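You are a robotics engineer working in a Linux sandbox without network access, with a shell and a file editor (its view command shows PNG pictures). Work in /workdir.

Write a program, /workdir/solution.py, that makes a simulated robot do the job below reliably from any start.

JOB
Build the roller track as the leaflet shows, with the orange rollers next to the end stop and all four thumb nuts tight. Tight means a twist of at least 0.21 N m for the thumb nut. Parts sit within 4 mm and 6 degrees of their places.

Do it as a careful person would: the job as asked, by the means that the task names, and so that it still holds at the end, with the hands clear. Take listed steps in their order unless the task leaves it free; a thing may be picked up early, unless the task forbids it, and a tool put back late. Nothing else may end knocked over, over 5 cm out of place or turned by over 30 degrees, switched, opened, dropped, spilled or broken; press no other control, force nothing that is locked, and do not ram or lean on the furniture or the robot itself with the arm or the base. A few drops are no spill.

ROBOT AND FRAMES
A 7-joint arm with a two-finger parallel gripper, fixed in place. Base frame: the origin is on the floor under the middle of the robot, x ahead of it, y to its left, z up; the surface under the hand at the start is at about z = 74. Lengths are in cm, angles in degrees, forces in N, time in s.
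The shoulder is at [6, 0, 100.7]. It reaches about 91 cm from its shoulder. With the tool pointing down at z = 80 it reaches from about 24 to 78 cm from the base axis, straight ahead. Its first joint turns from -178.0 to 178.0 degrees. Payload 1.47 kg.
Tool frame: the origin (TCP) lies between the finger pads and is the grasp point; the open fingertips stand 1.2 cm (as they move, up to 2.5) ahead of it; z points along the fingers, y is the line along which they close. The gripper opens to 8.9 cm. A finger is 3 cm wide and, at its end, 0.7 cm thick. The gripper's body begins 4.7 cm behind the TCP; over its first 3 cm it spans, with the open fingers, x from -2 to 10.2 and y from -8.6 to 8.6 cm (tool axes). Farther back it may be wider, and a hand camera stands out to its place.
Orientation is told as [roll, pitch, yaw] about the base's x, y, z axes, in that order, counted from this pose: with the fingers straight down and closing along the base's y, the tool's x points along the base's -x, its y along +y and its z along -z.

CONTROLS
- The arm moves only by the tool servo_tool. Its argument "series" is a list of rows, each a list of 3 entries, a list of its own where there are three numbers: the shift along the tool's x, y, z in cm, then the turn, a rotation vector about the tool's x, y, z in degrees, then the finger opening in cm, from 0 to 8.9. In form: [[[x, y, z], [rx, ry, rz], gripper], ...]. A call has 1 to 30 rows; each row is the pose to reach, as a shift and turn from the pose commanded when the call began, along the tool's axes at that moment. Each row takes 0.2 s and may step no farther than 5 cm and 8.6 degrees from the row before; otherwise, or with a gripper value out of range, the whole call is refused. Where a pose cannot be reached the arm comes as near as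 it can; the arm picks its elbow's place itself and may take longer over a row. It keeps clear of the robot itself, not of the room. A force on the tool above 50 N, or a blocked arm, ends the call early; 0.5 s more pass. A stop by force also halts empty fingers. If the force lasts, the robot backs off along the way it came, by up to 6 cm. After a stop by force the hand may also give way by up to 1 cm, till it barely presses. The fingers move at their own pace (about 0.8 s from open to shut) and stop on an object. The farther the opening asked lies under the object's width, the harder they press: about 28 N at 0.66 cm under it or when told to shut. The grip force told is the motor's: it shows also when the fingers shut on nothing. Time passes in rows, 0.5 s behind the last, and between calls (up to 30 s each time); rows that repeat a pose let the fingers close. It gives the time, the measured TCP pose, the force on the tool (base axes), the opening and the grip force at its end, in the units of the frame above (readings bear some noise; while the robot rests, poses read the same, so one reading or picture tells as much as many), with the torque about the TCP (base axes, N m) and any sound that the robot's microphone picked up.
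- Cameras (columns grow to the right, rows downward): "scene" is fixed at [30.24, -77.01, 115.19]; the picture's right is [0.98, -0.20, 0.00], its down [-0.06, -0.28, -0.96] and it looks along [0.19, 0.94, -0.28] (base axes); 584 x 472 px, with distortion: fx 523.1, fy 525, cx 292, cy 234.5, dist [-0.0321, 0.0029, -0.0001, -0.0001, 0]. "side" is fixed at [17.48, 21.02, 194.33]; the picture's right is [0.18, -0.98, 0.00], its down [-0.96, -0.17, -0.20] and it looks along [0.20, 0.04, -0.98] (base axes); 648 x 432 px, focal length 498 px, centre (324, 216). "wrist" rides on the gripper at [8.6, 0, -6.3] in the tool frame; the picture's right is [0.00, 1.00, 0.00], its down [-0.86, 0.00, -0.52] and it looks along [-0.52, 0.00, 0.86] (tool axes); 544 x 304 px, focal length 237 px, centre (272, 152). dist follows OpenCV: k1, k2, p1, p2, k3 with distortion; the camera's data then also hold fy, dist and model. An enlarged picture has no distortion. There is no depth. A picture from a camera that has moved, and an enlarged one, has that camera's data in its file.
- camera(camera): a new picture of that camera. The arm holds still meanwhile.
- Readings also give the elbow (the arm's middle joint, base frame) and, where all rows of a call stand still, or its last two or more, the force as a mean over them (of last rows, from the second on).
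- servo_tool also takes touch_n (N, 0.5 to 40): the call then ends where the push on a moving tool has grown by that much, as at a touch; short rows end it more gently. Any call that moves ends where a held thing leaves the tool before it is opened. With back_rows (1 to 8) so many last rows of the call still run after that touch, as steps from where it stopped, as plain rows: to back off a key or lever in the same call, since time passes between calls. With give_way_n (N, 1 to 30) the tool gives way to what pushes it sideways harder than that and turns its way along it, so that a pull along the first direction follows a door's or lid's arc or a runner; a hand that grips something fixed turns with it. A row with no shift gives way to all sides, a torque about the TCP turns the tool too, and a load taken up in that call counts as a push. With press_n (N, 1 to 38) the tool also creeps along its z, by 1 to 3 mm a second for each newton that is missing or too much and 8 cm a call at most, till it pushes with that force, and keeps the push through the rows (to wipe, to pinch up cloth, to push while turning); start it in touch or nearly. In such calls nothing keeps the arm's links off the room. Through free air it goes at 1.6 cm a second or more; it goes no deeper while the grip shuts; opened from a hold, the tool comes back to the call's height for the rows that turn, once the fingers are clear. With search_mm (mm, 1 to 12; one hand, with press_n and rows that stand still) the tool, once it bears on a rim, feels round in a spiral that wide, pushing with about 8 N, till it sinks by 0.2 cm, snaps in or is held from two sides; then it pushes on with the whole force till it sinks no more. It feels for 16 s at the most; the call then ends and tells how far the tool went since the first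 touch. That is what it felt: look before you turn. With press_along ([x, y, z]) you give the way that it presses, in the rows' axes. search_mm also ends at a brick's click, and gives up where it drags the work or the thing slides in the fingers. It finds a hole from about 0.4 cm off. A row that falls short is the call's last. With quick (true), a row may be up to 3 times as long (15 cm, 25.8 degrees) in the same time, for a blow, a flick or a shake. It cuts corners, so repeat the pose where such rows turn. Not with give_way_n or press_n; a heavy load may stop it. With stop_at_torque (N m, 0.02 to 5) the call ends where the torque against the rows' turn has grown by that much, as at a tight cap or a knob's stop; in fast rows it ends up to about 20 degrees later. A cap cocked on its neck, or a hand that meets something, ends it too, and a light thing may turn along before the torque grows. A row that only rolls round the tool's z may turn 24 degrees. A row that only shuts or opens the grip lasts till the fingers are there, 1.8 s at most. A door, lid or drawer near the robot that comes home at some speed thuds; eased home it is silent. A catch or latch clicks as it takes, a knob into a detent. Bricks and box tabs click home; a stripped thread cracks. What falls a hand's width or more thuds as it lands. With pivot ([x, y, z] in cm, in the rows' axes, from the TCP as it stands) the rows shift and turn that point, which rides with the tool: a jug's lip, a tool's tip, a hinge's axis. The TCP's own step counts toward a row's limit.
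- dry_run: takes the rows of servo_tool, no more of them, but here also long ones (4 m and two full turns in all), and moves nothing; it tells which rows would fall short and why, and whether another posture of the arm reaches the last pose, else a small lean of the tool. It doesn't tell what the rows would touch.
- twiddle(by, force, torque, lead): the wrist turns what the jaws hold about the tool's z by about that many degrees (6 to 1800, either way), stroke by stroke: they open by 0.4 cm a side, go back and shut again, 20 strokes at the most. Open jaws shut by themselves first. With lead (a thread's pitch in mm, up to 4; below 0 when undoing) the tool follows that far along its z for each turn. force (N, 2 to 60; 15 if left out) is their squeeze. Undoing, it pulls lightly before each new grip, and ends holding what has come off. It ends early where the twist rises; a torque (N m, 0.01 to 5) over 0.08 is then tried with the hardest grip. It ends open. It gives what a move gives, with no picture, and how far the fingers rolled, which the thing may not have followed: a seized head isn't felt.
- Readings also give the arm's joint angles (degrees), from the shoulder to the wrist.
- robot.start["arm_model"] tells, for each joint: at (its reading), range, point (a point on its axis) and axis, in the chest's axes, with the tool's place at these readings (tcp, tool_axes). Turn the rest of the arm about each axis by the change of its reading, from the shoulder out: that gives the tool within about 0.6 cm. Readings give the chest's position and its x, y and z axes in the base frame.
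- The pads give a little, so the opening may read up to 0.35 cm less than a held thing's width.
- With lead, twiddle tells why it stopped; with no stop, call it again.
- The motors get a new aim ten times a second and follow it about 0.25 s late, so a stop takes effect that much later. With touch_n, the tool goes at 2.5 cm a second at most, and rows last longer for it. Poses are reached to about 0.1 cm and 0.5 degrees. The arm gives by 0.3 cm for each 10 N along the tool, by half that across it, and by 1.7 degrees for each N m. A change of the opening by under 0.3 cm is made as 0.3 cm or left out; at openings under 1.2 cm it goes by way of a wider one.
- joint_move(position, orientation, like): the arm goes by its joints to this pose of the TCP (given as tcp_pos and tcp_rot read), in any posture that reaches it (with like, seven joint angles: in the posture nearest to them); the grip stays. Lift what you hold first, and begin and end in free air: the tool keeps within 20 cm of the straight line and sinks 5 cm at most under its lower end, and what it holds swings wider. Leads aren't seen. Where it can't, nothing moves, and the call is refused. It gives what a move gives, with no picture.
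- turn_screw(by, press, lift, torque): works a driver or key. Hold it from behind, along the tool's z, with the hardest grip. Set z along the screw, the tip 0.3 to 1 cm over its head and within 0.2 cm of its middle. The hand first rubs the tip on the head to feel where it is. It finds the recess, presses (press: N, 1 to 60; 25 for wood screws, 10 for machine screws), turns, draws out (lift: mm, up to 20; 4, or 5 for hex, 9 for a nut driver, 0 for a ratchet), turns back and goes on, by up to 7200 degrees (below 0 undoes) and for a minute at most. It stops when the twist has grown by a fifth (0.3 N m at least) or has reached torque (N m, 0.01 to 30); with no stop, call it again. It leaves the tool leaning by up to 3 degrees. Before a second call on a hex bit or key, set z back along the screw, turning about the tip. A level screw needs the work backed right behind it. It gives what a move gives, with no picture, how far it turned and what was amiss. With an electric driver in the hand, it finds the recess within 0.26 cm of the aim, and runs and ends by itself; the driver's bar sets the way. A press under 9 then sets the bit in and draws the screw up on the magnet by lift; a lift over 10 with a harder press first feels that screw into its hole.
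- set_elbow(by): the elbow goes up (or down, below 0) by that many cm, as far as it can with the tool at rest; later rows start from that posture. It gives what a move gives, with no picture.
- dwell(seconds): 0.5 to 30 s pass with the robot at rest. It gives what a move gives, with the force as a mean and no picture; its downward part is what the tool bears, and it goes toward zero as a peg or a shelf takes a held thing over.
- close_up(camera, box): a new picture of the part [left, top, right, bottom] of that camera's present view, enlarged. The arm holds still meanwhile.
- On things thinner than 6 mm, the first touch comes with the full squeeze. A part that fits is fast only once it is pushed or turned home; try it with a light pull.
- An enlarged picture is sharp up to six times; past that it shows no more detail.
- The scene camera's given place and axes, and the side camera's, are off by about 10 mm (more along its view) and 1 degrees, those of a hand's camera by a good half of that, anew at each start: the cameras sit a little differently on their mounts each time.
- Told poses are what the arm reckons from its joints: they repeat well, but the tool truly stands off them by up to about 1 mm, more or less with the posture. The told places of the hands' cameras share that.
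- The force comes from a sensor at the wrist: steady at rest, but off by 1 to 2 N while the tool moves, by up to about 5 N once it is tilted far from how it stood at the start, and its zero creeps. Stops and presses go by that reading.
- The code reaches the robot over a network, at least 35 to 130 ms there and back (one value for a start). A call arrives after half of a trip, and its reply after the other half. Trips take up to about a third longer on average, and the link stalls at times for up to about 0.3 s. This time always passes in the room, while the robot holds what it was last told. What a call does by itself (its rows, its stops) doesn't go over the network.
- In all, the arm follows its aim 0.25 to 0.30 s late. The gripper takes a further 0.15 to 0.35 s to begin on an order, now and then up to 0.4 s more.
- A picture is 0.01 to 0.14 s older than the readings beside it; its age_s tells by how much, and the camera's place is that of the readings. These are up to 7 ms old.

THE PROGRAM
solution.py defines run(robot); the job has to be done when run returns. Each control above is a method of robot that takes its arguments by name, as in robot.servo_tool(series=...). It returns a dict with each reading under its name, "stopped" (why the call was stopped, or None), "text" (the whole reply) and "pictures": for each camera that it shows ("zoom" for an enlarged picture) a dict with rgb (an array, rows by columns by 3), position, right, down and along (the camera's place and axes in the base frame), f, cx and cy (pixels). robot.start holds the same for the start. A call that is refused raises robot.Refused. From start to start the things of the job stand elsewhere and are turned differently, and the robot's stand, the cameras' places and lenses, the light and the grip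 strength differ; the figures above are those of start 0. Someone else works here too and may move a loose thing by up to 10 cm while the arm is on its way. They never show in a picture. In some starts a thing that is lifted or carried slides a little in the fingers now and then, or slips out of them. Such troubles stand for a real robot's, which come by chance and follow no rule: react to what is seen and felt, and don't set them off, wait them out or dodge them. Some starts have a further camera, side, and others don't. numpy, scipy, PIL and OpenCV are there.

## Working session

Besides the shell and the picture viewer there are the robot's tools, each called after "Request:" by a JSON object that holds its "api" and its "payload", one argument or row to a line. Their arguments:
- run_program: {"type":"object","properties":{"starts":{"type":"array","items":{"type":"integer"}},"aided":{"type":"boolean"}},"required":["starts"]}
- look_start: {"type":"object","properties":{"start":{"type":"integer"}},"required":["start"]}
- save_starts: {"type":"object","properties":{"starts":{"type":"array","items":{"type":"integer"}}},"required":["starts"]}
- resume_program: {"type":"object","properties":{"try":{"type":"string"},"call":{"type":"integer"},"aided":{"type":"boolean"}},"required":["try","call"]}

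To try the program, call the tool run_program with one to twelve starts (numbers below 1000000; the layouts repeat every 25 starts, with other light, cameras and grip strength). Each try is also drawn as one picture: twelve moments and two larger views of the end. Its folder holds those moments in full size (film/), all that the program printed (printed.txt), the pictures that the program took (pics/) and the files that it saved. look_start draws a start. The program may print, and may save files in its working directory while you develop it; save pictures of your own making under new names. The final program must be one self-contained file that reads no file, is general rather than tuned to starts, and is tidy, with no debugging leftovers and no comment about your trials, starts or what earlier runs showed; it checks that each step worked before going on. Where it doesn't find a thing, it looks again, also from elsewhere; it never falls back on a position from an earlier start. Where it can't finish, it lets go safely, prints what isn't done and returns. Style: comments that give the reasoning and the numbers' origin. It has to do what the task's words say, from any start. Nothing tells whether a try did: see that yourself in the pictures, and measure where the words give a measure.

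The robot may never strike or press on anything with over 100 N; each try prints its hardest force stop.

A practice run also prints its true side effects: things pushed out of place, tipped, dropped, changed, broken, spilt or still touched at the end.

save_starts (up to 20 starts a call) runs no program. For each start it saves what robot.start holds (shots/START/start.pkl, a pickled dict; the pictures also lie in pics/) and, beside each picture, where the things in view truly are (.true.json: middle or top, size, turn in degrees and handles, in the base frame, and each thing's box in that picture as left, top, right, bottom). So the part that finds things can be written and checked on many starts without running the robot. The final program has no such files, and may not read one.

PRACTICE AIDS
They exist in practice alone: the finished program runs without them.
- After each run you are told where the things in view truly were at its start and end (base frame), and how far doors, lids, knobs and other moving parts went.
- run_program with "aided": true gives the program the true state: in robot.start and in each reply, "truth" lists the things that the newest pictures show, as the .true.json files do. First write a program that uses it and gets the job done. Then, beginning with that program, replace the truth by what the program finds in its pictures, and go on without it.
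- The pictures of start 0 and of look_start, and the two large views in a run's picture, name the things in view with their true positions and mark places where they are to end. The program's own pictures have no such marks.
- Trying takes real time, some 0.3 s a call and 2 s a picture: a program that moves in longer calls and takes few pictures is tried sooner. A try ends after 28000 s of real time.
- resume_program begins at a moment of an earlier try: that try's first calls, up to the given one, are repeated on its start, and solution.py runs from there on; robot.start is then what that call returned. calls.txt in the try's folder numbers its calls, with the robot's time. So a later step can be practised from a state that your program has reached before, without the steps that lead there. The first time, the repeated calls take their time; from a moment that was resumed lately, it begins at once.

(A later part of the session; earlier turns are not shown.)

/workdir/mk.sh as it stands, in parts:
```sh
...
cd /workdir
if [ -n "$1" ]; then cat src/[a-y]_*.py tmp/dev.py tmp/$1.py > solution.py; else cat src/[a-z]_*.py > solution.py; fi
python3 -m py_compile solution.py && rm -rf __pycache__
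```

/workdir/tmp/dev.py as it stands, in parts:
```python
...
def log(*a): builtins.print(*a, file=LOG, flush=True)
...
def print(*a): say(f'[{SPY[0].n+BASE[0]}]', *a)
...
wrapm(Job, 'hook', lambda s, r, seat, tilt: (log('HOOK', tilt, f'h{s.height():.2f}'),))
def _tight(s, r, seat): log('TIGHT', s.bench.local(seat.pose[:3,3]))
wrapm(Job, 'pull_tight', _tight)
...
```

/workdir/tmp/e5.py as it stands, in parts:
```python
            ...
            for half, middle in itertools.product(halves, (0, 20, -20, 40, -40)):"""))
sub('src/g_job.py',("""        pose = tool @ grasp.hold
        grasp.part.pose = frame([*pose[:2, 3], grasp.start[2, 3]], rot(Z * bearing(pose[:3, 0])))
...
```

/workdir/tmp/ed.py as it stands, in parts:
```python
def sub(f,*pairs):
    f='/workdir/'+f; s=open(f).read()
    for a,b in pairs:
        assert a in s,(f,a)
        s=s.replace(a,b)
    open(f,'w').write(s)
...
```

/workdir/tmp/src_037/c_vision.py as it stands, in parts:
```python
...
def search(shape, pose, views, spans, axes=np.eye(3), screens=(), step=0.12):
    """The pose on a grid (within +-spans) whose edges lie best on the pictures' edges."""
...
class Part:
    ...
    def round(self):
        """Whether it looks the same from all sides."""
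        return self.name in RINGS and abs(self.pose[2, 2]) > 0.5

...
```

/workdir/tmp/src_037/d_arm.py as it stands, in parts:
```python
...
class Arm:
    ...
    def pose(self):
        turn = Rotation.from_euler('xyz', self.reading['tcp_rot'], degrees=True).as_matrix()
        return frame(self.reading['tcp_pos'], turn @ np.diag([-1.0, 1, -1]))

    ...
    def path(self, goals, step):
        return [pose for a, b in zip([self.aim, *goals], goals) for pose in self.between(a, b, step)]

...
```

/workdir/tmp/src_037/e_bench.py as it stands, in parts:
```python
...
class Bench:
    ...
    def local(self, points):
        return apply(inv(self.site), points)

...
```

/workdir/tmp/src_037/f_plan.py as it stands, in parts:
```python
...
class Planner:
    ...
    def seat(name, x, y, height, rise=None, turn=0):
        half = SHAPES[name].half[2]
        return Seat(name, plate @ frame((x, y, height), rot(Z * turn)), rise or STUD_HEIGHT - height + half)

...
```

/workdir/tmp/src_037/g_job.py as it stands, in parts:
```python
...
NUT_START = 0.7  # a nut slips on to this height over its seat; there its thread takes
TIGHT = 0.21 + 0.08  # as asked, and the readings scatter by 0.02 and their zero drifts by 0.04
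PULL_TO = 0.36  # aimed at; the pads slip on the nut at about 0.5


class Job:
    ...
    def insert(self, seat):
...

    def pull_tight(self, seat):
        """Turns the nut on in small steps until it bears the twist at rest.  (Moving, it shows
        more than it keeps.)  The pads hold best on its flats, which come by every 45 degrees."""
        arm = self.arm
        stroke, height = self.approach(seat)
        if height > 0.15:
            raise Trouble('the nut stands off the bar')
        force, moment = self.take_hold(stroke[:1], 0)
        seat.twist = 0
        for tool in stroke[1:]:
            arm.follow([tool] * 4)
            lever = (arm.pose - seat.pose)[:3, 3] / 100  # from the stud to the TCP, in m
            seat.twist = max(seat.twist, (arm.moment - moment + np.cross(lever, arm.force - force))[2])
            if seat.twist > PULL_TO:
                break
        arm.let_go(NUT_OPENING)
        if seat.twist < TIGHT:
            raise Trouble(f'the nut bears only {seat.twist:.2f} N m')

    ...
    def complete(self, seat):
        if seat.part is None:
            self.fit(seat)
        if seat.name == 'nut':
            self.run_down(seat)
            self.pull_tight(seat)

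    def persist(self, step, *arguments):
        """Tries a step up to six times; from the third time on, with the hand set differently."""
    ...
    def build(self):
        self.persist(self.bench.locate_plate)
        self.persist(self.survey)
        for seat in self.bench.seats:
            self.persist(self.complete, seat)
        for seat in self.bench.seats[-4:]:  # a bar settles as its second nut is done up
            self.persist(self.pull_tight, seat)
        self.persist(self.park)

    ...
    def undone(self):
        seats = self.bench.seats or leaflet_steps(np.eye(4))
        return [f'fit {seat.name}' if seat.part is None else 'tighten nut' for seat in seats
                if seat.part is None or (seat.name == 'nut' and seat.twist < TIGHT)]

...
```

View /workdir/runs/037_start28/film.png

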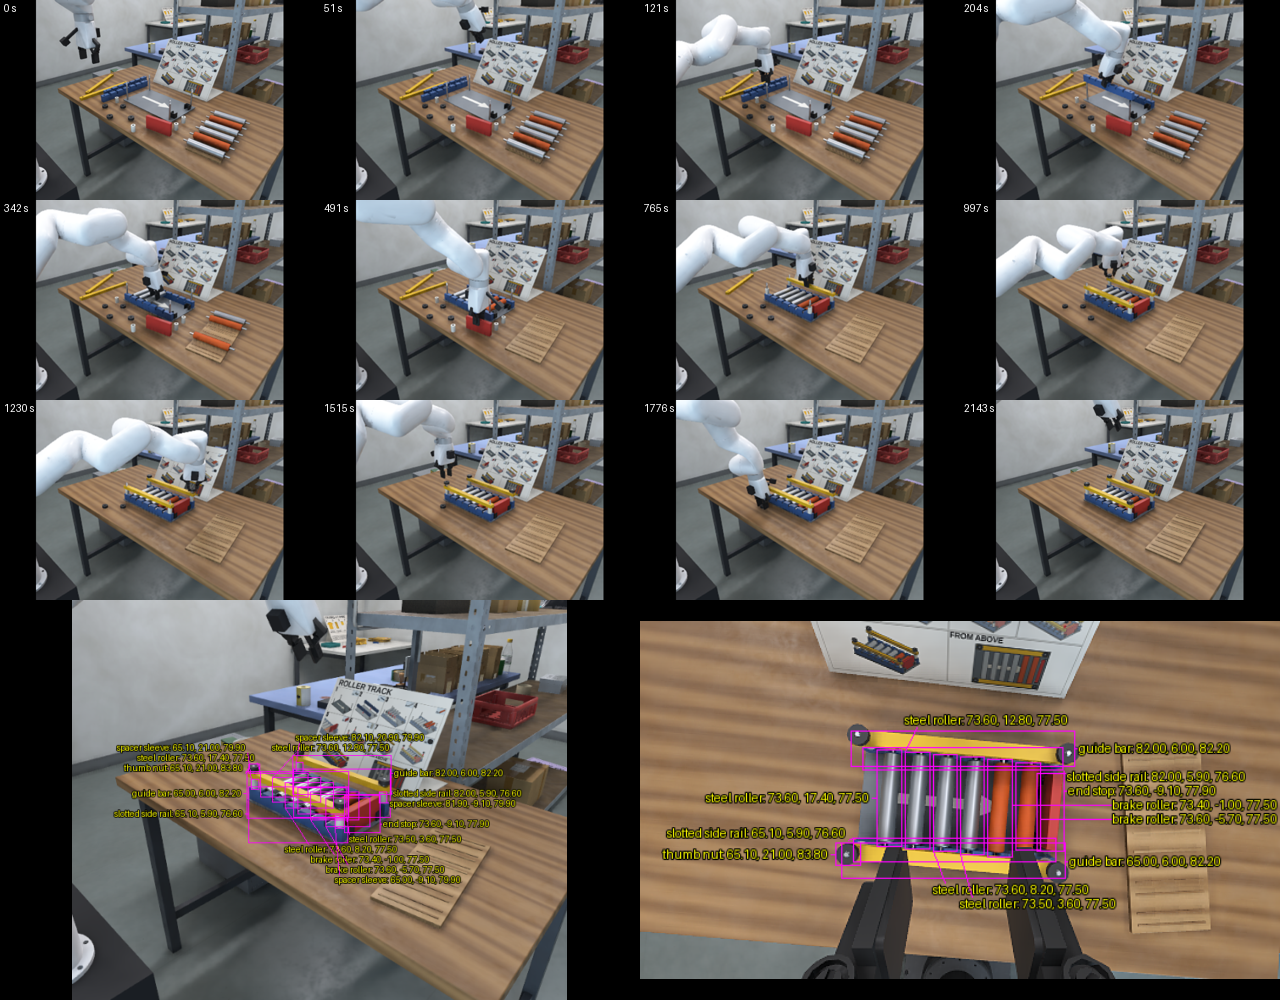

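```bash
cd /workdir && for d in runs/037_*; do echo -n "$d "; grep -o ' g[0-9.]* J' $d/log.txt | tr -d 'gJ ' | sort -n | awk '{a[NR]=$1} END{print a[int(NR*0.9)], a[NR]}'; done; grep -n -B45 'bears only' runs/037_start31/log.txt | cut -c1-150 | sed -n 1,95p
```

```text
runs/037_start27 28.1 28.9
runs/037_start28 28.2 28.9
runs/037_start31 20.1 20.6
runs/037_start36 28.1 28.6
runs/037_start50 24.2 24.8
runs/037_start51 28.1 28.7
runs/037_start57 20.2 20.8
runs/037_start60 21.2 21.9
619-  #636 t1318 servo 18  p[15.06  8.45 11.2 ] F[1.5, -1.0, 0.0] M[0.15, 0.23, 0.04] w3.84 g0.0 J[-15, 61, 6, 43, -2, 73, -44] 
620-  #637 t1320 servo 4  p[15.    8.41 11.2 ] F[0.3, 1.3, 0.7] M[0.24, 0.25, 0.06] w2.85 g20.1 J[-15, 61, 6, 43, -2, 73, -44] 
621-  #638 t1323 servo 11 {'stop_at_torque': 0.2} p[14.93  8.43 11.2 ] F[0.7, -1.4, 0.6] M[0.28, 0.07, 0.04] w2.85 g19.9 J[-6, 61, -11, 43, 6, 73, 43]
622-  #639 t1324 servo 4  p[14.93  8.43 11.2 ] F[0.8, -1.6, 0.5] M[0.25, 0.11, 0.02] w3.76 g0.0 J[-6, 61, -10, 43, 6, 73, 43] 
623-  #640 t1329 servo 18  p[15.11  8.41 11.13] F[1.2, -1.5, 0.5] M[0.22, 0.19, 0.05] w3.76 g0.1 J[-15, 61, 6, 42, -2, 73, -44] 
624-  #641 t1330 servo 4  p[15.    8.39 11.24] F[-0.6, 1.4, 1.1] M[0.23, 0.15, 0.06] w2.85 g20.0 J[-15, 61, 6, 42, -2, 73, -44] 
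625-  #642 t1333 servo 11 {'stop_at_torque': 0.2} p[14.92  8.4  11.23] F[2.2, -0.9, 2.9] M[0.2, 0.15, 0.04] w2.85 g19.5 J[-6, 61, -10, 43, 6, 73, 43] 
626-  #643 t1335 servo 4  p[14.92  8.42 11.14] F[0.4, -1.2, 0.4] M[0.18, 0.06, 0.01] w3.76 g0.2 J[-6, 61, -10, 43, 6, 73, 43] 
627-  #644 t1339 servo 18  p[15.06  8.43 11.2 ] F[0.6, -1.1, 0.0] M[0.16, 0.09, 0.03] w3.76 g0.1 J[-15, 62, 6, 42, -2, 74, -44] 
628-  #645 t1341 servo 4  p[14.99  8.41 11.19] F[-0.5, 0.8, 0.7] M[0.15, 0.11, 0.06] w2.85 g20.1 J[-15, 61, 6, 42, -2, 74, -44] 
629-  #646 t1343 servo 11 {'stop_at_torque': 0.2} p[14.95  8.38 11.18] F[1.3, -0.6, 1.4] M[0.14, 0.15, -0.01] w2.81 g20.1 J[-10, 58, -3, 48, 2, 69, 3]
630-  #647 t1345 servo 4  p[14.95  8.38 11.19] F[1.3, -1.3, 0.7] M[0.2, 0.19, 0.02] w3.8 g0.1 J[-10, 58, -3, 48, 2, 69, 3] 
631-  #648 t1346 servo 4  p[14.95  8.37 11.18] F[1.1, -1.2, 0.6] M[0.18, 0.17, 0.02] w3.8 g0.0 J[-10, 58, -3, 48, 2, 69, 3] 
632-  #649 t1348 servo 7  p[14.91  8.06 15.19] F[1.3, -1.4, 0.3] M[0.22, 0.2, 0.02] w3.8 g0.0 J[-10, 56, -3, 45, 2, 74, 3] 
633-STROKE 88 p5 sw44 cpu0.2
634-  #650 t1353 servo 17  p[15.2   8.17 15.06] F[0.8, -1.5, 0.8] M[0.21, 0.11, 0.04] w3.8 g0.1 J[-15, 61, 6, 37, -2, 79, -44] 
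635-TRACK  [-0.08  0.04  0.  ] [ 0.    0.   -0.09] q0.80 max0.11 cpu0.2
636-MEASURE nut fitted [-0.04 -0.02 -0.04] [0. 0. 0.] q0.92 1 
637-STROKE 88 p5 sw44 cpu0.1
638-  #653 t1355 servo 5  p[15.08  8.36 11.13] F[0.8, -0.9, 0.4] M[0.14, 0.12, 0.03] w3.8 g0.0 J[-15, 61, 6, 43, -2, 73, -44] 
639-  #654 t1357 servo 4  p[15.04  8.33 11.14] F[1.3, -0.4, 0.4] M[0.33, 0.21, 0.03] w2.81 g20.3 J[-15, 61, 6, 43, -2, 73, -44] 
640-  #655 t1358 servo 4  p[15.03  8.34 11.14] F[-4.6, -0.1, 2.9] M[0.13, 0.18, 0.27] w2.77 g19.5 J[-14, 61, 5, 43, -2, 73, -41] 
641-  #656 t1360 servo 4  p[15.02  8.34 11.14] F[-2.7, -0.9, 0.9] M[0.0, 0.27, 0.26] w2.77 g19.9 J[-14, 60, 5, 44, -1, 72, -37] 
642-  #657 t1361 servo 4  p[15.01  8.35 11.14] F[-1.8, 0.0, 0.7] M[-0.15, 0.22, 0.29] w2.81 g19.6 J[-14, 60, 4, 44, -1, 72, -33] 
643-  #658 t1362 servo 4  p[15.01  8.36 11.14] F[-3.3, -1.9, 1.0] M[0.37, 0.14, 0.3] w2.81 g20.1 J[-13, 59, 3, 45, 0, 71, -29] 
644-  #659 t1364 servo 4  p[15.01  8.44 11.16] F[0.6, -0.9, 0.1] M[0.27, 0.21, 0.26] w2.85 g19.6 J[-13, 60, 2, 45, 0, 71, -25] 
645-  #660 t1365 servo 4  p[15.    8.44 11.16] F[1.6, -1.1, 0.4] M[-0.05, 0.14, 0.25] w2.93 g20.2 J[-13, 58, 2, 47, 0, 70, -21] 
646-  #661 t1367 servo 4  p[15.    8.45 11.15] F[0.1, -1.1, 0.2] M[0.06, 0.08, 0.3] w2.96 g20.1 J[-12, 58, 1, 48, 1, 69, -17] 
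647-  #662 t1368 servo 4  p[15.    8.44 11.15] F[-0.2, -1.4, 0.2] M[0.27, 0.11, 0.21] w2.96 g19.4 J[-12, 58, 0, 48, 1, 69, -13] 
648-  #663 t1370 servo 4  p[15.    8.45 11.15] F[-0.2, -1.4, 0.9] M[0.22, 0.13, 0.2] w3.0 g19.9 J[-11, 58, -1, 48, 1, 69, -9] 
649-  #664 t1371 servo 4  p[15.    8.45 11.15] F[1.0, -1.8, 0.1] M[0.19, 0.21, 0.15] w3.0 g20.0 J[-11, 58, -1, 48, 2, 69, -5] 
650-  #665 t1372 servo 4  p[15.    8.45 11.15] F[0.7, -1.4, -0.1] M[0.2, 0.16, 0.09] w3.0 g20.3 J[-10, 58, -2, 48, 2, 69, -1] 
651-  #666 t1374 servo 4  p[15.    8.44 11.15] F[0.4, -2.0, 0.4] M[0.28, 0.18, 0.05] w2.96 g20.0 J[-10, 58, -3, 48, 2, 69, 3] 
652-  #667 t1375 servo 4  p[14.99  8.43 11.15] F[0.3, -1.1, 0.8] M[0.06, 0.2, 0.04] w2.93 g19.7 J[-9, 58, -4, 48, 3, 69, 7] 
653-  #668 t1376 servo 4  p[14.98  8.41 11.15] F[0.3, -0.7, 0.9] M[0.17, 0.15, 0.04] w2.85 g19.5 J[-9, 58, -5, 48, 3, 69, 11] 
654-  #669 t1378 servo 4  p[14.98  8.41 11.16] F[0.5, -1.8, 0.2] M[0.43, 0.13, 0.05] w2.81 g19.7 J[-8, 58, -5, 47, 4, 70, 15] 
655-  #670 t1379 servo 4  p[14.98  8.43 11.16] F[-0.2, -2.6, 1.4] M[0.15, 0.08, 0.29] w2.81 g20.1 J[-8, 58, -6, 48, 4, 70, 18] 
656-  #671 t1381 servo 4  p[14.96  8.42 11.16] F[0.2, -3.8, 0.6] M[0.2, 0.12, 0.3] w2.85 g20.5 J[-8, 58, -7, 47, 4, 70, 22] 
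657-  #672 t1382 servo 4  p[14.92  8.39 11.14] F[-0.1, -2.9, 0.7] M[0.02, 0.18, 0.29] w2.93 g19.5 J[-7, 59, -8, 46, 5, 71, 26] 
658-  #673 t1384 servo 4  p[14.95  8.47 11.14] F[-0.3, -4.2, 0.6] M[0.26, 0.09, 0.23] w2.96 g19.5 J[-7, 60, -8, 45, 5, 72, 30] 
659-  #674 t1385 servo 4  p[14.94  8.45 11.14] F[2.7, -4.3, 0.5] M[0.02, 0.17, 0.27] w2.96 g19.9 J[-7, 61, -9, 44, 5, 72, 34] 
660-  #675 t1386 servo 4  p[14.91  8.44 11.14] F[-0.5, -3.8, 0.6] M[0.15, 0.14, 0.22] w3.0 g20.4 J[-6, 61, -10, 42, 6, 73, 39] 
661-  #676 t1388 servo 4  p[14.88  8.4  11.13] F[-2.4, -2.2, 1.2] M[0.18, 0.01, 0.09] w3.0 g19.2 J[-6, 62, -10, 41, 6, 74, 42] 
662-  #677 t1390 servo 4  p[14.82  8.49 11.1 ] F[1.2, -0.8, 0.3] M[0.13, 0.19, 0.02] w3.8 g0.0 J[-6, 62, -10, 41, 6, 74, 43] 
663-  #678 t1392 servo 7  p[14.57  8.26 15.1 ] F[1.1, -1.2, 0.2] M[0.19, 0.15, 0.01] w3.8 g0.2 J[-6, 61, -10, 36, 6, 80, 43] 
664:SAY [678] Trouble: the nut bears only 0.27 N m
--
956-  #949 t2064 servo 4  p[-14.91   8.26  11.23] F[0.4, -0.9, 0.7] M[0.19, 0.08, 0.17] w2.89 g20.0 J[9, 52, 4, 60, 0, 59, -17] 
957-  #950 t2066 servo 4  p[-14.92   8.24  11.22] F[0.0, -1.0, 0.8] M[0.19, 0.13, 0.2] w2.96 g19.6 J[10, 52, 3, 60, 0, 58, -13] 
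958-  #951 t2067 servo 4  p[-14.94   8.28  11.22] F[1.6, 0.0, 0.7] M[-0.11, 0.02, 0.23] w2.96 g19.6 J[11, 52, 2, 61, 0, 58, -9] 
959-  #952 t2068 servo 4  p[-14.95   8.28  11.22] F[0.3, -0.2, 1.1] M[-0.07, 0.03, 0.19] w3.0 g19.7 J[12, 52, 1, 61, 0, 57, -5] 
960-  #953 t2070 servo 4  p[-14.97   8.28  11.22] F[0.3, -1.2, 0.7] M[0.03, -0.02, 0.23] w3.0 g20.3 J[13, 52, 0, 61, 0, 57, -1] 
961-  #954 t2071 servo 4  p[-14.98   8.27  11.21] F[0.5, -0.7, 1.1] M[0.27, 0.14, 0.08] w3.0 g20.0 J[14, 52, -1, 60, 1, 58, 4] 
962-  #955 t2073 servo 4  p[-14.99   8.26  11.21] F[0.6, -1.0, 0.6] M[0.2, 0.17, -0.02] w2.96 g20.2 J[14, 52, -2, 60, 1, 58, 8] 
963-  #956 t2074 servo 4  p[-15.     8.26  11.22] F[0.1, -1.0, 0.4] M[0.26, 0.12, 0.07] w2.93 g20.0 J[15, 52, -4, 60, 1, 58, 12] 
964-  #957 t2075 servo 4  p[-15.01   8.26  11.23] F[0.2, 0.0, 0.9] M[-0.06, 0.05, -0.03] w2.85 g19.5 J[16, 52, -5, 60, 1, 59, 16] 
965-  #958 t2077 servo 4  p[-15.03   8.24  11.23] F[0.1, -1.1, 1.1] M[0.21, 0.18, -0.07] w2.81 g20.2 J[17, 53, -6, 59, 1, 59, 20] 
966-  #959 t2078 servo 4  p[-15.05   8.28  11.23] F[3.3, -0.3, 0.7] M[-0.03, 0.18, 0.45] w2.81 g20.0 J[18, 53, -7, 58, 1, 60, 24] 
967-  #960 t2080 servo 4  p[-15.05   8.28  11.23] F[0.8, -0.5, 0.6] M[0.09, 0.14, 0.03] w3.8 g0.1 J[18, 53, -7, 58, 1, 60, 25] 
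968-  #961 t2082 servo 7  p[-15.24   7.63  15.13] F[0.4, -0.2, 0.9] M[0.03, 0.09, 0.03] w3.8 g0.1 J[18, 50, -7, 58, 1, 64, 25] 
969-TIGHT [-15.    8.5   9. ]
970-STROKE 88 p5 sw44 cpu0.2
971-  #962 t2087 servo 20  p[15.25  8.13 15.06] F[0.8, -0.6, 0.7] M[0.09, 0.13, 0.04] w3.8 g0.1 J[-13, 61, 0, 36, 4, 80, -46] 
972-TRACK  [-0.04  0.05  0.  ] [ 0.    0.   -0.02] q0.82 max0.06 cpu0.2
973-MEASURE nut fitted [ 0.   -0.01 -0.05] [0. 0. 0.] q0.90 1 
974-STROKE 88 p5 sw44 cpu0.3
975-  #965 t2090 servo 5  p[15.07  8.37 11.17] F[0.8, -0.7, 0.8] M[0.1, 0.12, 0.03] w3.8 g0.0 J[-12, 61, 0, 42, 4, 74, -46] 
976-  #966 t2091 servo 4  p[15.05  8.36 11.18] F[0.4, -0.3, 1.0] M[0.23, 0.28, 0.05] w3.0 g19.8 J[-12, 61, 0, 42, 4, 74, -46] 
977-  #967 t2093 servo 4  p[15.02  8.4  11.18] F[-1.5, -0.5, 1.6] M[0.16, 0.17, 0.16] w2.96 g20.0 J[-12, 60, 0, 44, 4, 72, -42] 
978-  #968 t2094 servo 4  p[15.01  8.39 11.16] F[1.2, -0.7, 2.8] M[0.19, 0.19, 0.09] w2.96 g20.4 J[-12, 60, -1, 45, 4, 72, -38] 
979-  #969 t2096 servo 4  p[15.02  8.35 11.15] F[-0.7, -0.8, 3.3] M[0.07, 0.04, 0.06] w2.93 g19.6 J[-11, 59, -2, 46, 5, 71, -34] 
980-  #970 t2097 servo 4  p[14.99  8.4  11.15] F[-1.3, -0.3, 1.9] M[-0.01, 0.09, 0.0] w2.85 g19.8 J[-11, 59, -3, 46, 5, 70, -30] 
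981-  #971 t2098 servo 4  p[14.98  8.42 11.15] F[1.4, -0.4, 0.4] M[0.09, 0.23, 0.12] w2.81 g20.2 J[-10, 58, -3, 47, 5, 70, -27] 
982-  #972 t2100 servo 4  p[14.97  8.46 11.16] F[3.2, -1.1, 2.0] M[0.25, -0.02, 0.31] w2.81 g20.2 J[-10, 58, -4, 48, 6, 69, -23] 
983-  #973 t2101 servo 4  p[14.98  8.39 11.15] F[1.4, -0.6, 1.1] M[0.03, 0.16, 0.32] w2.89 g20.2 J[-10, 58, -5, 48, 6, 70, -19] 
984-  #974 t2103 servo 4  p[14.98  8.37 11.14] F[-0.1, -1.1, 1.1] M[0.13, 0.06, 0.28] w2.93 g19.8 J[-9, 58, -6, 48, 6, 69, -15] 
985-  #975 t2104 servo 4  p[14.97  8.38 11.14] F[0.7, -0.4, 0.5] M[0.02, 0.06, 0.31] w2.96 g19.6 J[-9, 58, -6, 48, 7, 69, -11] 
986-  #976 t2106 servo 4  p[14.97  8.38 11.14] F[0.0, -0.7, 0.6] M[0.24, 0.05, 0.2] w3.0 g20.1 J[-8, 58, -7, 48, 7, 69, -7] 
987-  #977 t2107 servo 4  p[14.96  8.38 11.13] F[0.4, -0.8, 0.6] M[0.17, 0.13, 0.13] w3.0 g20.1 J[-8, 58, -8, 48, 7, 69, -3] 
988-  #978 t2108 servo 4  p[14.96  8.38 11.14] F[0.1, -1.5, 0.5] M[0.36, 0.09, 0.09] w3.0 g19.8 J[-7, 58, -9, 48, 8, 69, 1] 
989-  #979 t2110 servo 4  p[14.95  8.38 11.14] F[0.5, -1.3, 0.5] M[0.06, 0.11, 0.15] w2.96 g20.2 J[-7, 58, -10, 48, 8, 69, 5] 
990-  #980 t2111 servo 4  p[14.94  8.37 11.14] F[-0.8, 0.3, 0.7] M[-0.03, 0.1, 0.09] w2.93 g19.5 J[-6, 58, -10, 48, 8, 69, 9] 
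991-  #981 t2113 servo 4  p[14.93  8.36 11.14] F[0.1, -0.6, 0.7] M[0.05, 0.08, 0.03] w2.89 g20.1 J[-6, 58, -11, 48, 9, 69, 13] 
992-  #982 t2114 servo 4  p[14.95  8.42 11.14] F[1.1, -3.8, 0.0] M[0.22, 0.11, -0.11] w2.81 g20.2 J[-5, 59, -12, 47, 9, 70, 17] 
993-  #983 t2115 servo 4  p[14.93  8.41 11.14] F[1.3, -3.6, 0.2] M[0.06, 0.31, 0.21] w2.77 g19.5 J[-5, 59, -13, 47, 9, 70, 21] 
994-  #984 t2117 servo 4  p[14.92  8.39 11.14] F[1.0, -3.3, 0.4] M[-0.01, 0.29, 0.3] w2.85 g19.7 J[-4, 59, -13, 47, 9, 70, 25] 
995-  #985 t2118 servo 4  p[14.88  8.36 11.13] F[-1.0, -2.2, 0.4] M[0.01, 0.25, 0.28] w2.89 g19.6 J[-4, 60, -14, 46, 10, 71, 29] 
996-  #986 t2120 servo 4  p[14.93  8.42 11.13] F[-1.5, -3.2, 1.2] M[0.15, -0.02, 0.25] w2.93 g19.5 J[-4, 61, -15, 44, 10, 72, 33] 
997-  #987 t2121 servo 4  p[14.89  8.39 11.12] F[-2.3, -3.0, 1.1] M[0.05, -0.02, 0.21] w2.96 g19.7 J[-4, 61, -15, 44, 10, 73, 37] 
998-  #988 t2122 servo 4  p[14.88  8.38 11.12] F[0.1, -2.5, 0.6] M[0.17, -0.08, 0.22] w3.0 g20.1 J[-3, 60, -16, 45, 11, 72, 41] 
999-  #989 t2124 servo 4  p[14.85  8.49 11.1 ] F[0.4, -0.3, 0.9] M[0.06, 0.07, 0.03] w3.8 g0.0 J[-4, 61, -16, 43, 11, 73, 41] 
1000-  #990 t2126 servo 7  p[14.52  8.18 15.07] F[0.3, 0.0, 0.2] M[0.0, 0.05, 0.03] w3.8 g0.0 J[-4, 60, -16, 39, 11, 78, 42] 
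1001:SAY [990] Trouble: the nut bears only 0.29 N m
```

```bash
cd /workdir && grep -n -B8 -A22 'Trouble' runs/037_start51/log.txt | cut -c1-170
```

```text
55-PLAN rail at [-22.48  -5.98   1.  ] p-0 tip[ 0.   0.  -0.6] r0/0 sw-18/-86 o3.2 cpu0.0
56-  #94 t171 servo 27  p[-22.49  -6.01   6.94] F[0.4, -0.4, 0.3] M[0.07, 0.07, -0.01] w3.16 g0.1 J[26, 34, -9, 96, 6, 51, 14] 
57-MEASURE rail loose [-0.05  0.04  0.  ] [0.   0.   0.06] q0.97 TRUE[-0.09  0.1   0.04] yaw0.0 tilt0
58-  #96 t172 servo 4  p[-22.48  -6.     6.4 ] F[0.3, -0.5, 0.8] M[0.07, 0.04, -0.01] w3.16 g0.1 J[26, 34, -9, 96, 6, 50, 14] 
59-  #97 t176 servo 12 {'touch_n': 5} p[-22.46  -5.96   2.91] F[0.2, -0.3, 0.6] M[0.05, 0.04, -0.01] w3.16 g0.0 J[25, 38, -8, 97, 7, 46, 14] 
60-  #98 t178 servo 4  p[-22.47  -5.96   2.92] F[0.0, -0.1, 0.8] M[0.06, -0.02, 0.02] w2.01 g28.2 J[25, 38, -8, 97, 7, 46, 14] 
61-INSPECT rail [-0.08 -0.02  0.05] [-0.03 -0.35  0.05] q0.95 TRUE[-0.13  0.01  0.02] yaw0.0 tilt0
62-  #100 t179 servo 27  p[-22.53  -6.05  12.23] F[0.3, -0.3, -0.2] M[0.05, 0.05, 0.0] w0.0 g22.7 J[26, 30, -9, 94, 5, 58, 15] stopped in row 5: the held thing left the t
63:SAY [100] Trouble: stopped in row 5: the held thing left the tool; the commanded pose is now the measured one
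64-  #101 t181 servo 4  p[-22.52  -6.04  12.2 ] F[-0.1, -0.5, 0.4] M[0.09, 0.0, -0.01] w0.59 g0.0 J[26, 30, -9, 94, 5, 57, 15] 
65-  #102 t183 servo 7  p[-22.53  -6.06  16.21] F[0.5, -0.3, -0.1] M[0.06, 0.09, 0.0] w0.59 g0.0 J[26, 27, -9, 91, 5, 63, 16] 
66-  #103 t189 servo 27  p[35.98 -0.19 34.15] F[0.1, -0.4, 0.1] M[0.06, 0.0, 0.01] w0.8 g0.1 J[-30, 39, -16, 52, 32, 67, -47] 
67-  #108 t194 servo 20  p[-0.01 -0.18 34.22] F[-0.2, -0.3, 0.5] M[0.05, -0.02, 0.01] w0.8 g0.0 J[9, 6, -14, 102, 6, 41, -8] 
68-  #113 t199 servo 20  p[-35.99  -0.22  34.2 ] F[0.1, -0.2, 0.3] M[0.03, 0.0, -0.01] w0.8 g0.0 J[34, 25, -3, 75, -18, 55, 38] 
69-  #118 t203 servo 16  p[-31.96 -21.13  34.17] F[0.1, 0.1, 0.1] M[-0.02, 0.0, -0.03] w0.8 g0.1 J[39, -14, 2, 121, -25, 51, 53] 
70-  #123 t208 servo 19  p[ -0.02 -23.17  34.16] F[-0.2, -0.2, 0.5] M[0.03, 0.0, 0.01] w0.8 g0.1 J[32, -47, -29, 142, -30, 52, 17] 
71-  #128 t210 set_e 0 {'by': 30} p[ -0.04 -23.18  34.16] F[0.2, -0.2, 0.3] M[0.03, 0.03, 0.01] w0.8 g0.1 J[-4, -40, -3, 143, 2, 46, -7] out of reach, approached as far a
72-  #129 t214 servo 19  p[ 31.99 -21.12  34.15] F[0.4, -0.2, 0.6] M[0.02, 0.07, 0.0] w0.8 g0.0 J[2, -4, -49, 109, 24, 54, -58] 
73-LEAFLET [ 0.3  17.17 -0.8 ] [ 0.    0.   -8.83] 0.6269430051813472
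74-RECOGNISE 19 cpu8.9
75-==== rail [ 0.  -8.5  1.8]
76-STATE 133
77-  #134 t226 set_e 0 {'by': 30} p[ 31.99 -21.12  34.14] F[0.2, -0.2, 0.3] M[0.03, 0.03, 0.0] w0.8 g0.1 J[2, -4, -49, 109, 24, 54, -58] out of reach, approached as far a
78-  #135 t226 set_e 0 {'by': 30} p[ 31.99 -21.12  34.15] F[0.4, -0.1, 0.4] M[0.03, 0.06, -0.01] w0.8 g0.1 J[2, -4, -49, 109, 24, 54, -58] out of reach, approached as far
79-  #136 t233 servo 25  p[-18.24  -5.95  26.39] F[0.1, 0.0, 0.1] M[-0.01, 0.01, 0.02] w3.2 g0.1 J[22, 20, -23, 90, 40, 75, -101] 
80-RECOGNISE 19 cpu1.7
81-PLAN rail at [-22.36  -5.91   1.  ] p-0 tip[ 0.   0.  -0.6] r0/0 sw-19/-86 o3.2 cpu0.0
82-  #141 t241 servo 27  p[-22.46  -5.93   6.86] F[0.4, -0.2, 0.2] M[0.03, 0.07, -0.01] w3.2 g0.0 J[45, 39, -34, 95, 26, 54, 3] 
83-MEASURE rail loose [-0.02  0.    0.  ] [0.   0.   0.03] q0.90 TRUE[-0.06  0.12  0.04] yaw-1.0 tilt0
84-  #143 t242 servo 4  p[-22.34  -5.97   6.45] F[0.3, -0.2, 0.8] M[0.03, 0.04, -0.01] w3.2 g0.0 J[45, 39, -34, 95, 26, 54, 3] 
85-  #144 t246 servo 12 {'touch_n': 5} p[-22.37  -5.9    2.84] F[0.0, -0.1, 0.5] M[0.01, 0.01, -0.02] w3.2 g0.1 J[45, 43, -33, 96, 29, 50, 1] 
--
294-PLAN sleeve at [  1.78 -16.86   0.7 ] p10 tip[ 0.3   0.   -0.22] r0/0 sw52/-0 o3.2 cpu1.0
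295-  #345 t664 servo 19  p[  2.43 -17.47   6.85] F[-0.4, -0.5, 0.3] M[0.07, -0.07, -0.01] w3.16 g0.1 J[3, 9, -14, 136, 20, 31, -72] 
296-MEASURE sleeve loose [ 0.02 -0.03  0.  ] [0. 0. 0.] q1.00 TRUE[0.03 0.04 0.04] yaw-60.0 tilt0
297-  #347 t665 servo 4  p[  2.29 -17.37   6.4 ] F[-0.4, -0.7, 0.4] M[0.1, -0.07, 0.0] w3.16 g0.0 J[3, 10, -13, 136, 21, 30, -72] 
298-  #348 t668 servo 12 {'touch_n': 5} p[  1.84 -16.92   2.92] F[-0.2, -0.6, 0.7] M[0.08, -0.03, 0.0] w3.16 g0.0 J[2, 15, -11, 135, 26, 26, -76] 
299-  #349 t670 servo 4  p[  1.91 -16.85   2.93] F[-0.2, -0.3, 0.3] M[0.05, -0.03, 0.01] w1.92 g27.2 J[2, 16, -11, 135, 26, 26, -76] 
300-INSPECT sleeve [-0.08 -0.03  0.06] [-0.13 -0.19 -0.  ] q0.95 TRUE[-0.11 -0.04  0.06] yaw-62.0 tilt0
301-  #351 t672 servo 24  p[  1.9  -16.97  11.57] F[-0.4, -0.9, 0.2] M[0.14, -0.07, 0.0] w0.0 g22.7 J[4, 3, -14, 134, 14, 38, -66] stopped in row 4: the held thing left t
302:SAY [351] Trouble: stopped in row 4: the held thing left the tool; the commanded pose is now the measured one
303-  #352 t674 servo 4  p[  1.91 -16.94  11.57] F[-0.3, -0.8, 0.3] M[0.11, -0.07, 0.0] w0.59 g0.1 J[4, 3, -14, 133, 14, 38, -66] 
304-  #353 t676 servo 7  p[  2.41 -17.5   15.48] F[-0.2, -0.7, 0.7] M[0.09, -0.03, 0.0] w0.59 g0.1 J[3, -2, -14, 132, 11, 45, -64] 
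305-  #354 t681 servo 22  p[35.97 -0.15 34.18] F[-0.3, -0.6, 0.3] M[0.07, -0.04, 0.04] w0.8 g0.1 J[-26, 40, -23, 52, 38, 68, -49] 
306-  #359 t686 servo 20  p[-0.03 -0.09 34.22] F[-0.1, -0.4, -0.1] M[0.04, -0.05, 0.02] w0.8 g0.1 J[14, 7, -19, 101, 7, 42, -8] 
307-  #364 t691 servo 20  p[-36.02  -0.1   34.21] F[-0.2, -0.7, 0.3] M[0.08, -0.03, 0.05] w0.8 g0.1 J[41, 26, -13, 74, -11, 54, 35] 
308-  #369 t695 servo 16  p[-32.03 -21.08  34.2 ] F[0.0, -0.3, 0.5] M[0.04, 0.01, 0.02] w0.8 g0.1 J[50, -14, -8, 120, -28, 52, 55] 
309-  #374 t700 servo 19  p[ -0.05 -23.14  34.18] F[-0.1, -0.6, 0.3] M[0.07, -0.02, 0.05] w0.8 g0.0 J[39, -50, -34, 141, -37, 55, 23] 
310-  #379 t701 set_e 0 {'by': 30} p[ -0.04 -23.15  34.25] F[-0.2, -0.8, 0.3] M[0.09, -0.03, 0.06] w0.8 g0.2 J[7, -41, -11, 143, -8, 46, 0] out of reach, approached as fa
311-  #380 t706 servo 19  p[ 31.99 -21.16  34.25] F[-0.2, -0.5, 0.4] M[0.05, -0.03, 0.03] w0.8 g0.1 J[26, -10, -70, 110, 15, 52, -52] 
312-LEAFLET [ 0.81 17.07 -0.8 ] [ 0.    0.   -9.14] 0.7164948453608248
313-RECOGNISE 19 cpu4.5
314-==== sleeve [15.   8.5  5.1]
315-STATE 384
316-  #385 t713 set_e 0 {'by': 30} p[ 31.99 -21.17  34.25] F[-0.3, -0.4, 0.4] M[0.04, -0.04, 0.03] w0.8 g0.0 J[26, -10, -70, 110, 15, 52, -52] out of reach, approached as
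317-  #386 t714 set_e 0 {'by': 30} p[ 31.99 -21.17  34.25] F[-0.1, -0.4, 0.6] M[0.04, -0.01, 0.03] w0.8 g0.1 J[26, -10, -70, 110, 15, 52, -52] out of reach, approached as
318-  #387 t719 servo 20  p[-0.28 -4.17 40.25] F[-0.2, -0.3, 0.4] M[0.03, -0.03, 0.02] w3.2 g0.1 J[26, -2, -29, 101, -2, 50, 1] 
319-  #388 t720 joint 0  p[-0.28 -4.16 40.24] F[-0.1, -0.5, 0.3] M[0.06, -0.01, 0.02] w3.2 g0.1 J[7, -2, -11, 101, 0, 50, 0] 
320-  #389 t722 servo 4  p[-0.28 -4.16 40.24] F[-0.1, -0.6, 0.3] M[0.06, -0.01, 0.03] w3.2 g0.2 J[7, -2, -11, 101, 0, 50, 0] 
321-  #390 t726 servo 18  p[  1.62 -18.05  14.28] F[-0.1, -0.8, 0.3] M[0.12, -0.03, 0.04] w3.2 g0.0 J[4, -8, -12, 146, -4, 22, 3] 
322-RECOGNISE 19 cpu1.6
323-PLAN sleeve at [  1.73 -16.72   0.7 ] p10 tip[ 0.3   0.   -0.22] r0/0 sw52/-0 o3.2 cpu0.9
324-  #395 t733 servo 19  p[  2.33 -17.34   6.82] F[-0.2, -0.8, 0.1] M[0.11, -0.05, 0.01] w3.2 g0.1 J[9, 9, -19, 136, 22, 32, -72] 
```

```bash
cd /workdir && python3 - <<'E'
import glob,re
for f in sorted(glob.glob('runs/0*/log.txt')):
    L=open(f).read().split('\n'); cur=None
    for i,l in enumerate(L):
        if l.startswith('PLAN'): cur=l.split(' at ')[0][5:]
        if 'held thing left' in l and l.startswith('  #'):
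            prev=[x for x in L[max(0,i-6):i] if x.startswith('  #')][-1]
            g=lambda s: re.search(r'p\[(.*?)\]',s)[1]
            print(f.split('/')[1],cur,'| from',g(prev),'| to',g(l),'|',re.search(r'servo \d+',l)[0],re.search(r'row \d+',l)[0])
E
for d in runs/0*; do [ -f $d/log.txt ] && (echo -n "${d#runs/}:"; grep -o ' g[0-9.]* J' $d/log.txt | tr -d 'gJ ' | sort -n | awk '{a[NR]=$1} END{printf "%s ", a[int(NR*0.95)]}'); done | tr ' ' '\n' | sed 's/.*_start//' | sort -u -t: -k1,1n | tr '\n' ' '
```

```text
014_start2 nut | from 15.2   8.11 12.37 | to 15.16  8.07 12.37 | servo 15 row 2
031_start10 rail | from -27.99  -1.54   2.95 | to -26.64  -2.1   14.27 | servo 28 row 7
031_start30 rail | from -28.32  -2.35   2.94 | to -28.27  -2.46  13.99 | servo 29 row 5
031_start30 rail | from -28.52  -2.59   2.91 | to -28.55  -2.59  12.15 | servo 29 row 5
033_start29 rail | from -22.69  -7.7    3.25 | to -22.61  -7.69  11.9  | servo 28 row 4
033_start36 nut | from   0.84 -15.01   2.1  | to   0.86 -14.99  11.4  | servo 22 row 5
037_start51 rail | from -22.47  -5.96   2.92 | to -22.53  -6.05  12.23 | servo 27 row 5
037_start51 sleeve | from   1.91 -16.85   2.93 | to   1.9  -16.97  11.57 | servo 24 row 4
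0:28.3 1:24.2 2:28.3 3:0.2 4:28.0 5:28.0 6:27.3 7:28.2 8:27.9 9:0.1 10:28.2 11:26.9 25:28.3 26:28.2 27:27.7 28:28.2 29:25.2 30:28.0 31:20.2 32:26.2 33:28.3 34:28.3 36:28.3 50:24.3 51:28.3 57:20.3 60:21.3 
```

```bash
cd /workdir && cat tmp/ed.py && python3 - <<'E'
import sys; sys.path.insert(0,'tmp')
from ed import *
sub('src/g_job.py',
("""TIGHT = 0.21 + 0.08  # as asked, and the readings scatter by 0.02 and their zero drifts by 0.04
PULL_TO = 0.36  # aimed at; the pads slip on the nut at about 0.5
""","""TIGHT = 0.21  # as asked
SURELY_TIGHT = TIGHT + 0.08  # the readings scatter by 0.02 and their zero drifts by 0.04
PULL_TO = 0.36  # aimed at; by the grip's strength, the pads slip on the nut at 0.3 to 0.6
"""),
("def pull_tight(self, seat):","def pull_tight(self, seat, least):"),
("        if seat.twist < TIGHT:\n            raise","        if seat.twist < least:\n            raise"),
("            self.pull_tight(seat)\n","            self.pull_tight(seat, TIGHT)\n"),
("self.persist(self.pull_tight, seat)","self.persist(self.pull_tight, seat, SURELY_TIGHT)"),
("(seat.name == 'nut' and seat.twist < TIGHT)]","(seat.name == 'nut' and seat.twist < SURELY_TIGHT)]"))
sub('tmp/dev.py',("def _tight(s, r, seat): log('TIGHT', s.bench.local(seat.pose[:3,3]))","def _tight(s, r, seat, least): log('TIGHT', s.bench.local(seat.pose[:3,3]), round(seat.twist, 2))"))
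E
./mk.sh x0
```

```text
def sub(f,*pairs):
    f='/workdir/'+f; s=open(f).read()
    for a,b in pairs:
        assert a in s,(f,a)
        s=s.replace(a,b)
    open(f,'w').write(s)
def between(f,a,b,new):
    f='/workdir/'+f; s=open(f).read(); i=s.index(a); j=s.index(b,i) if b else len(s)
    open(f,'w').write(s[:i]+new+s[j:])
```

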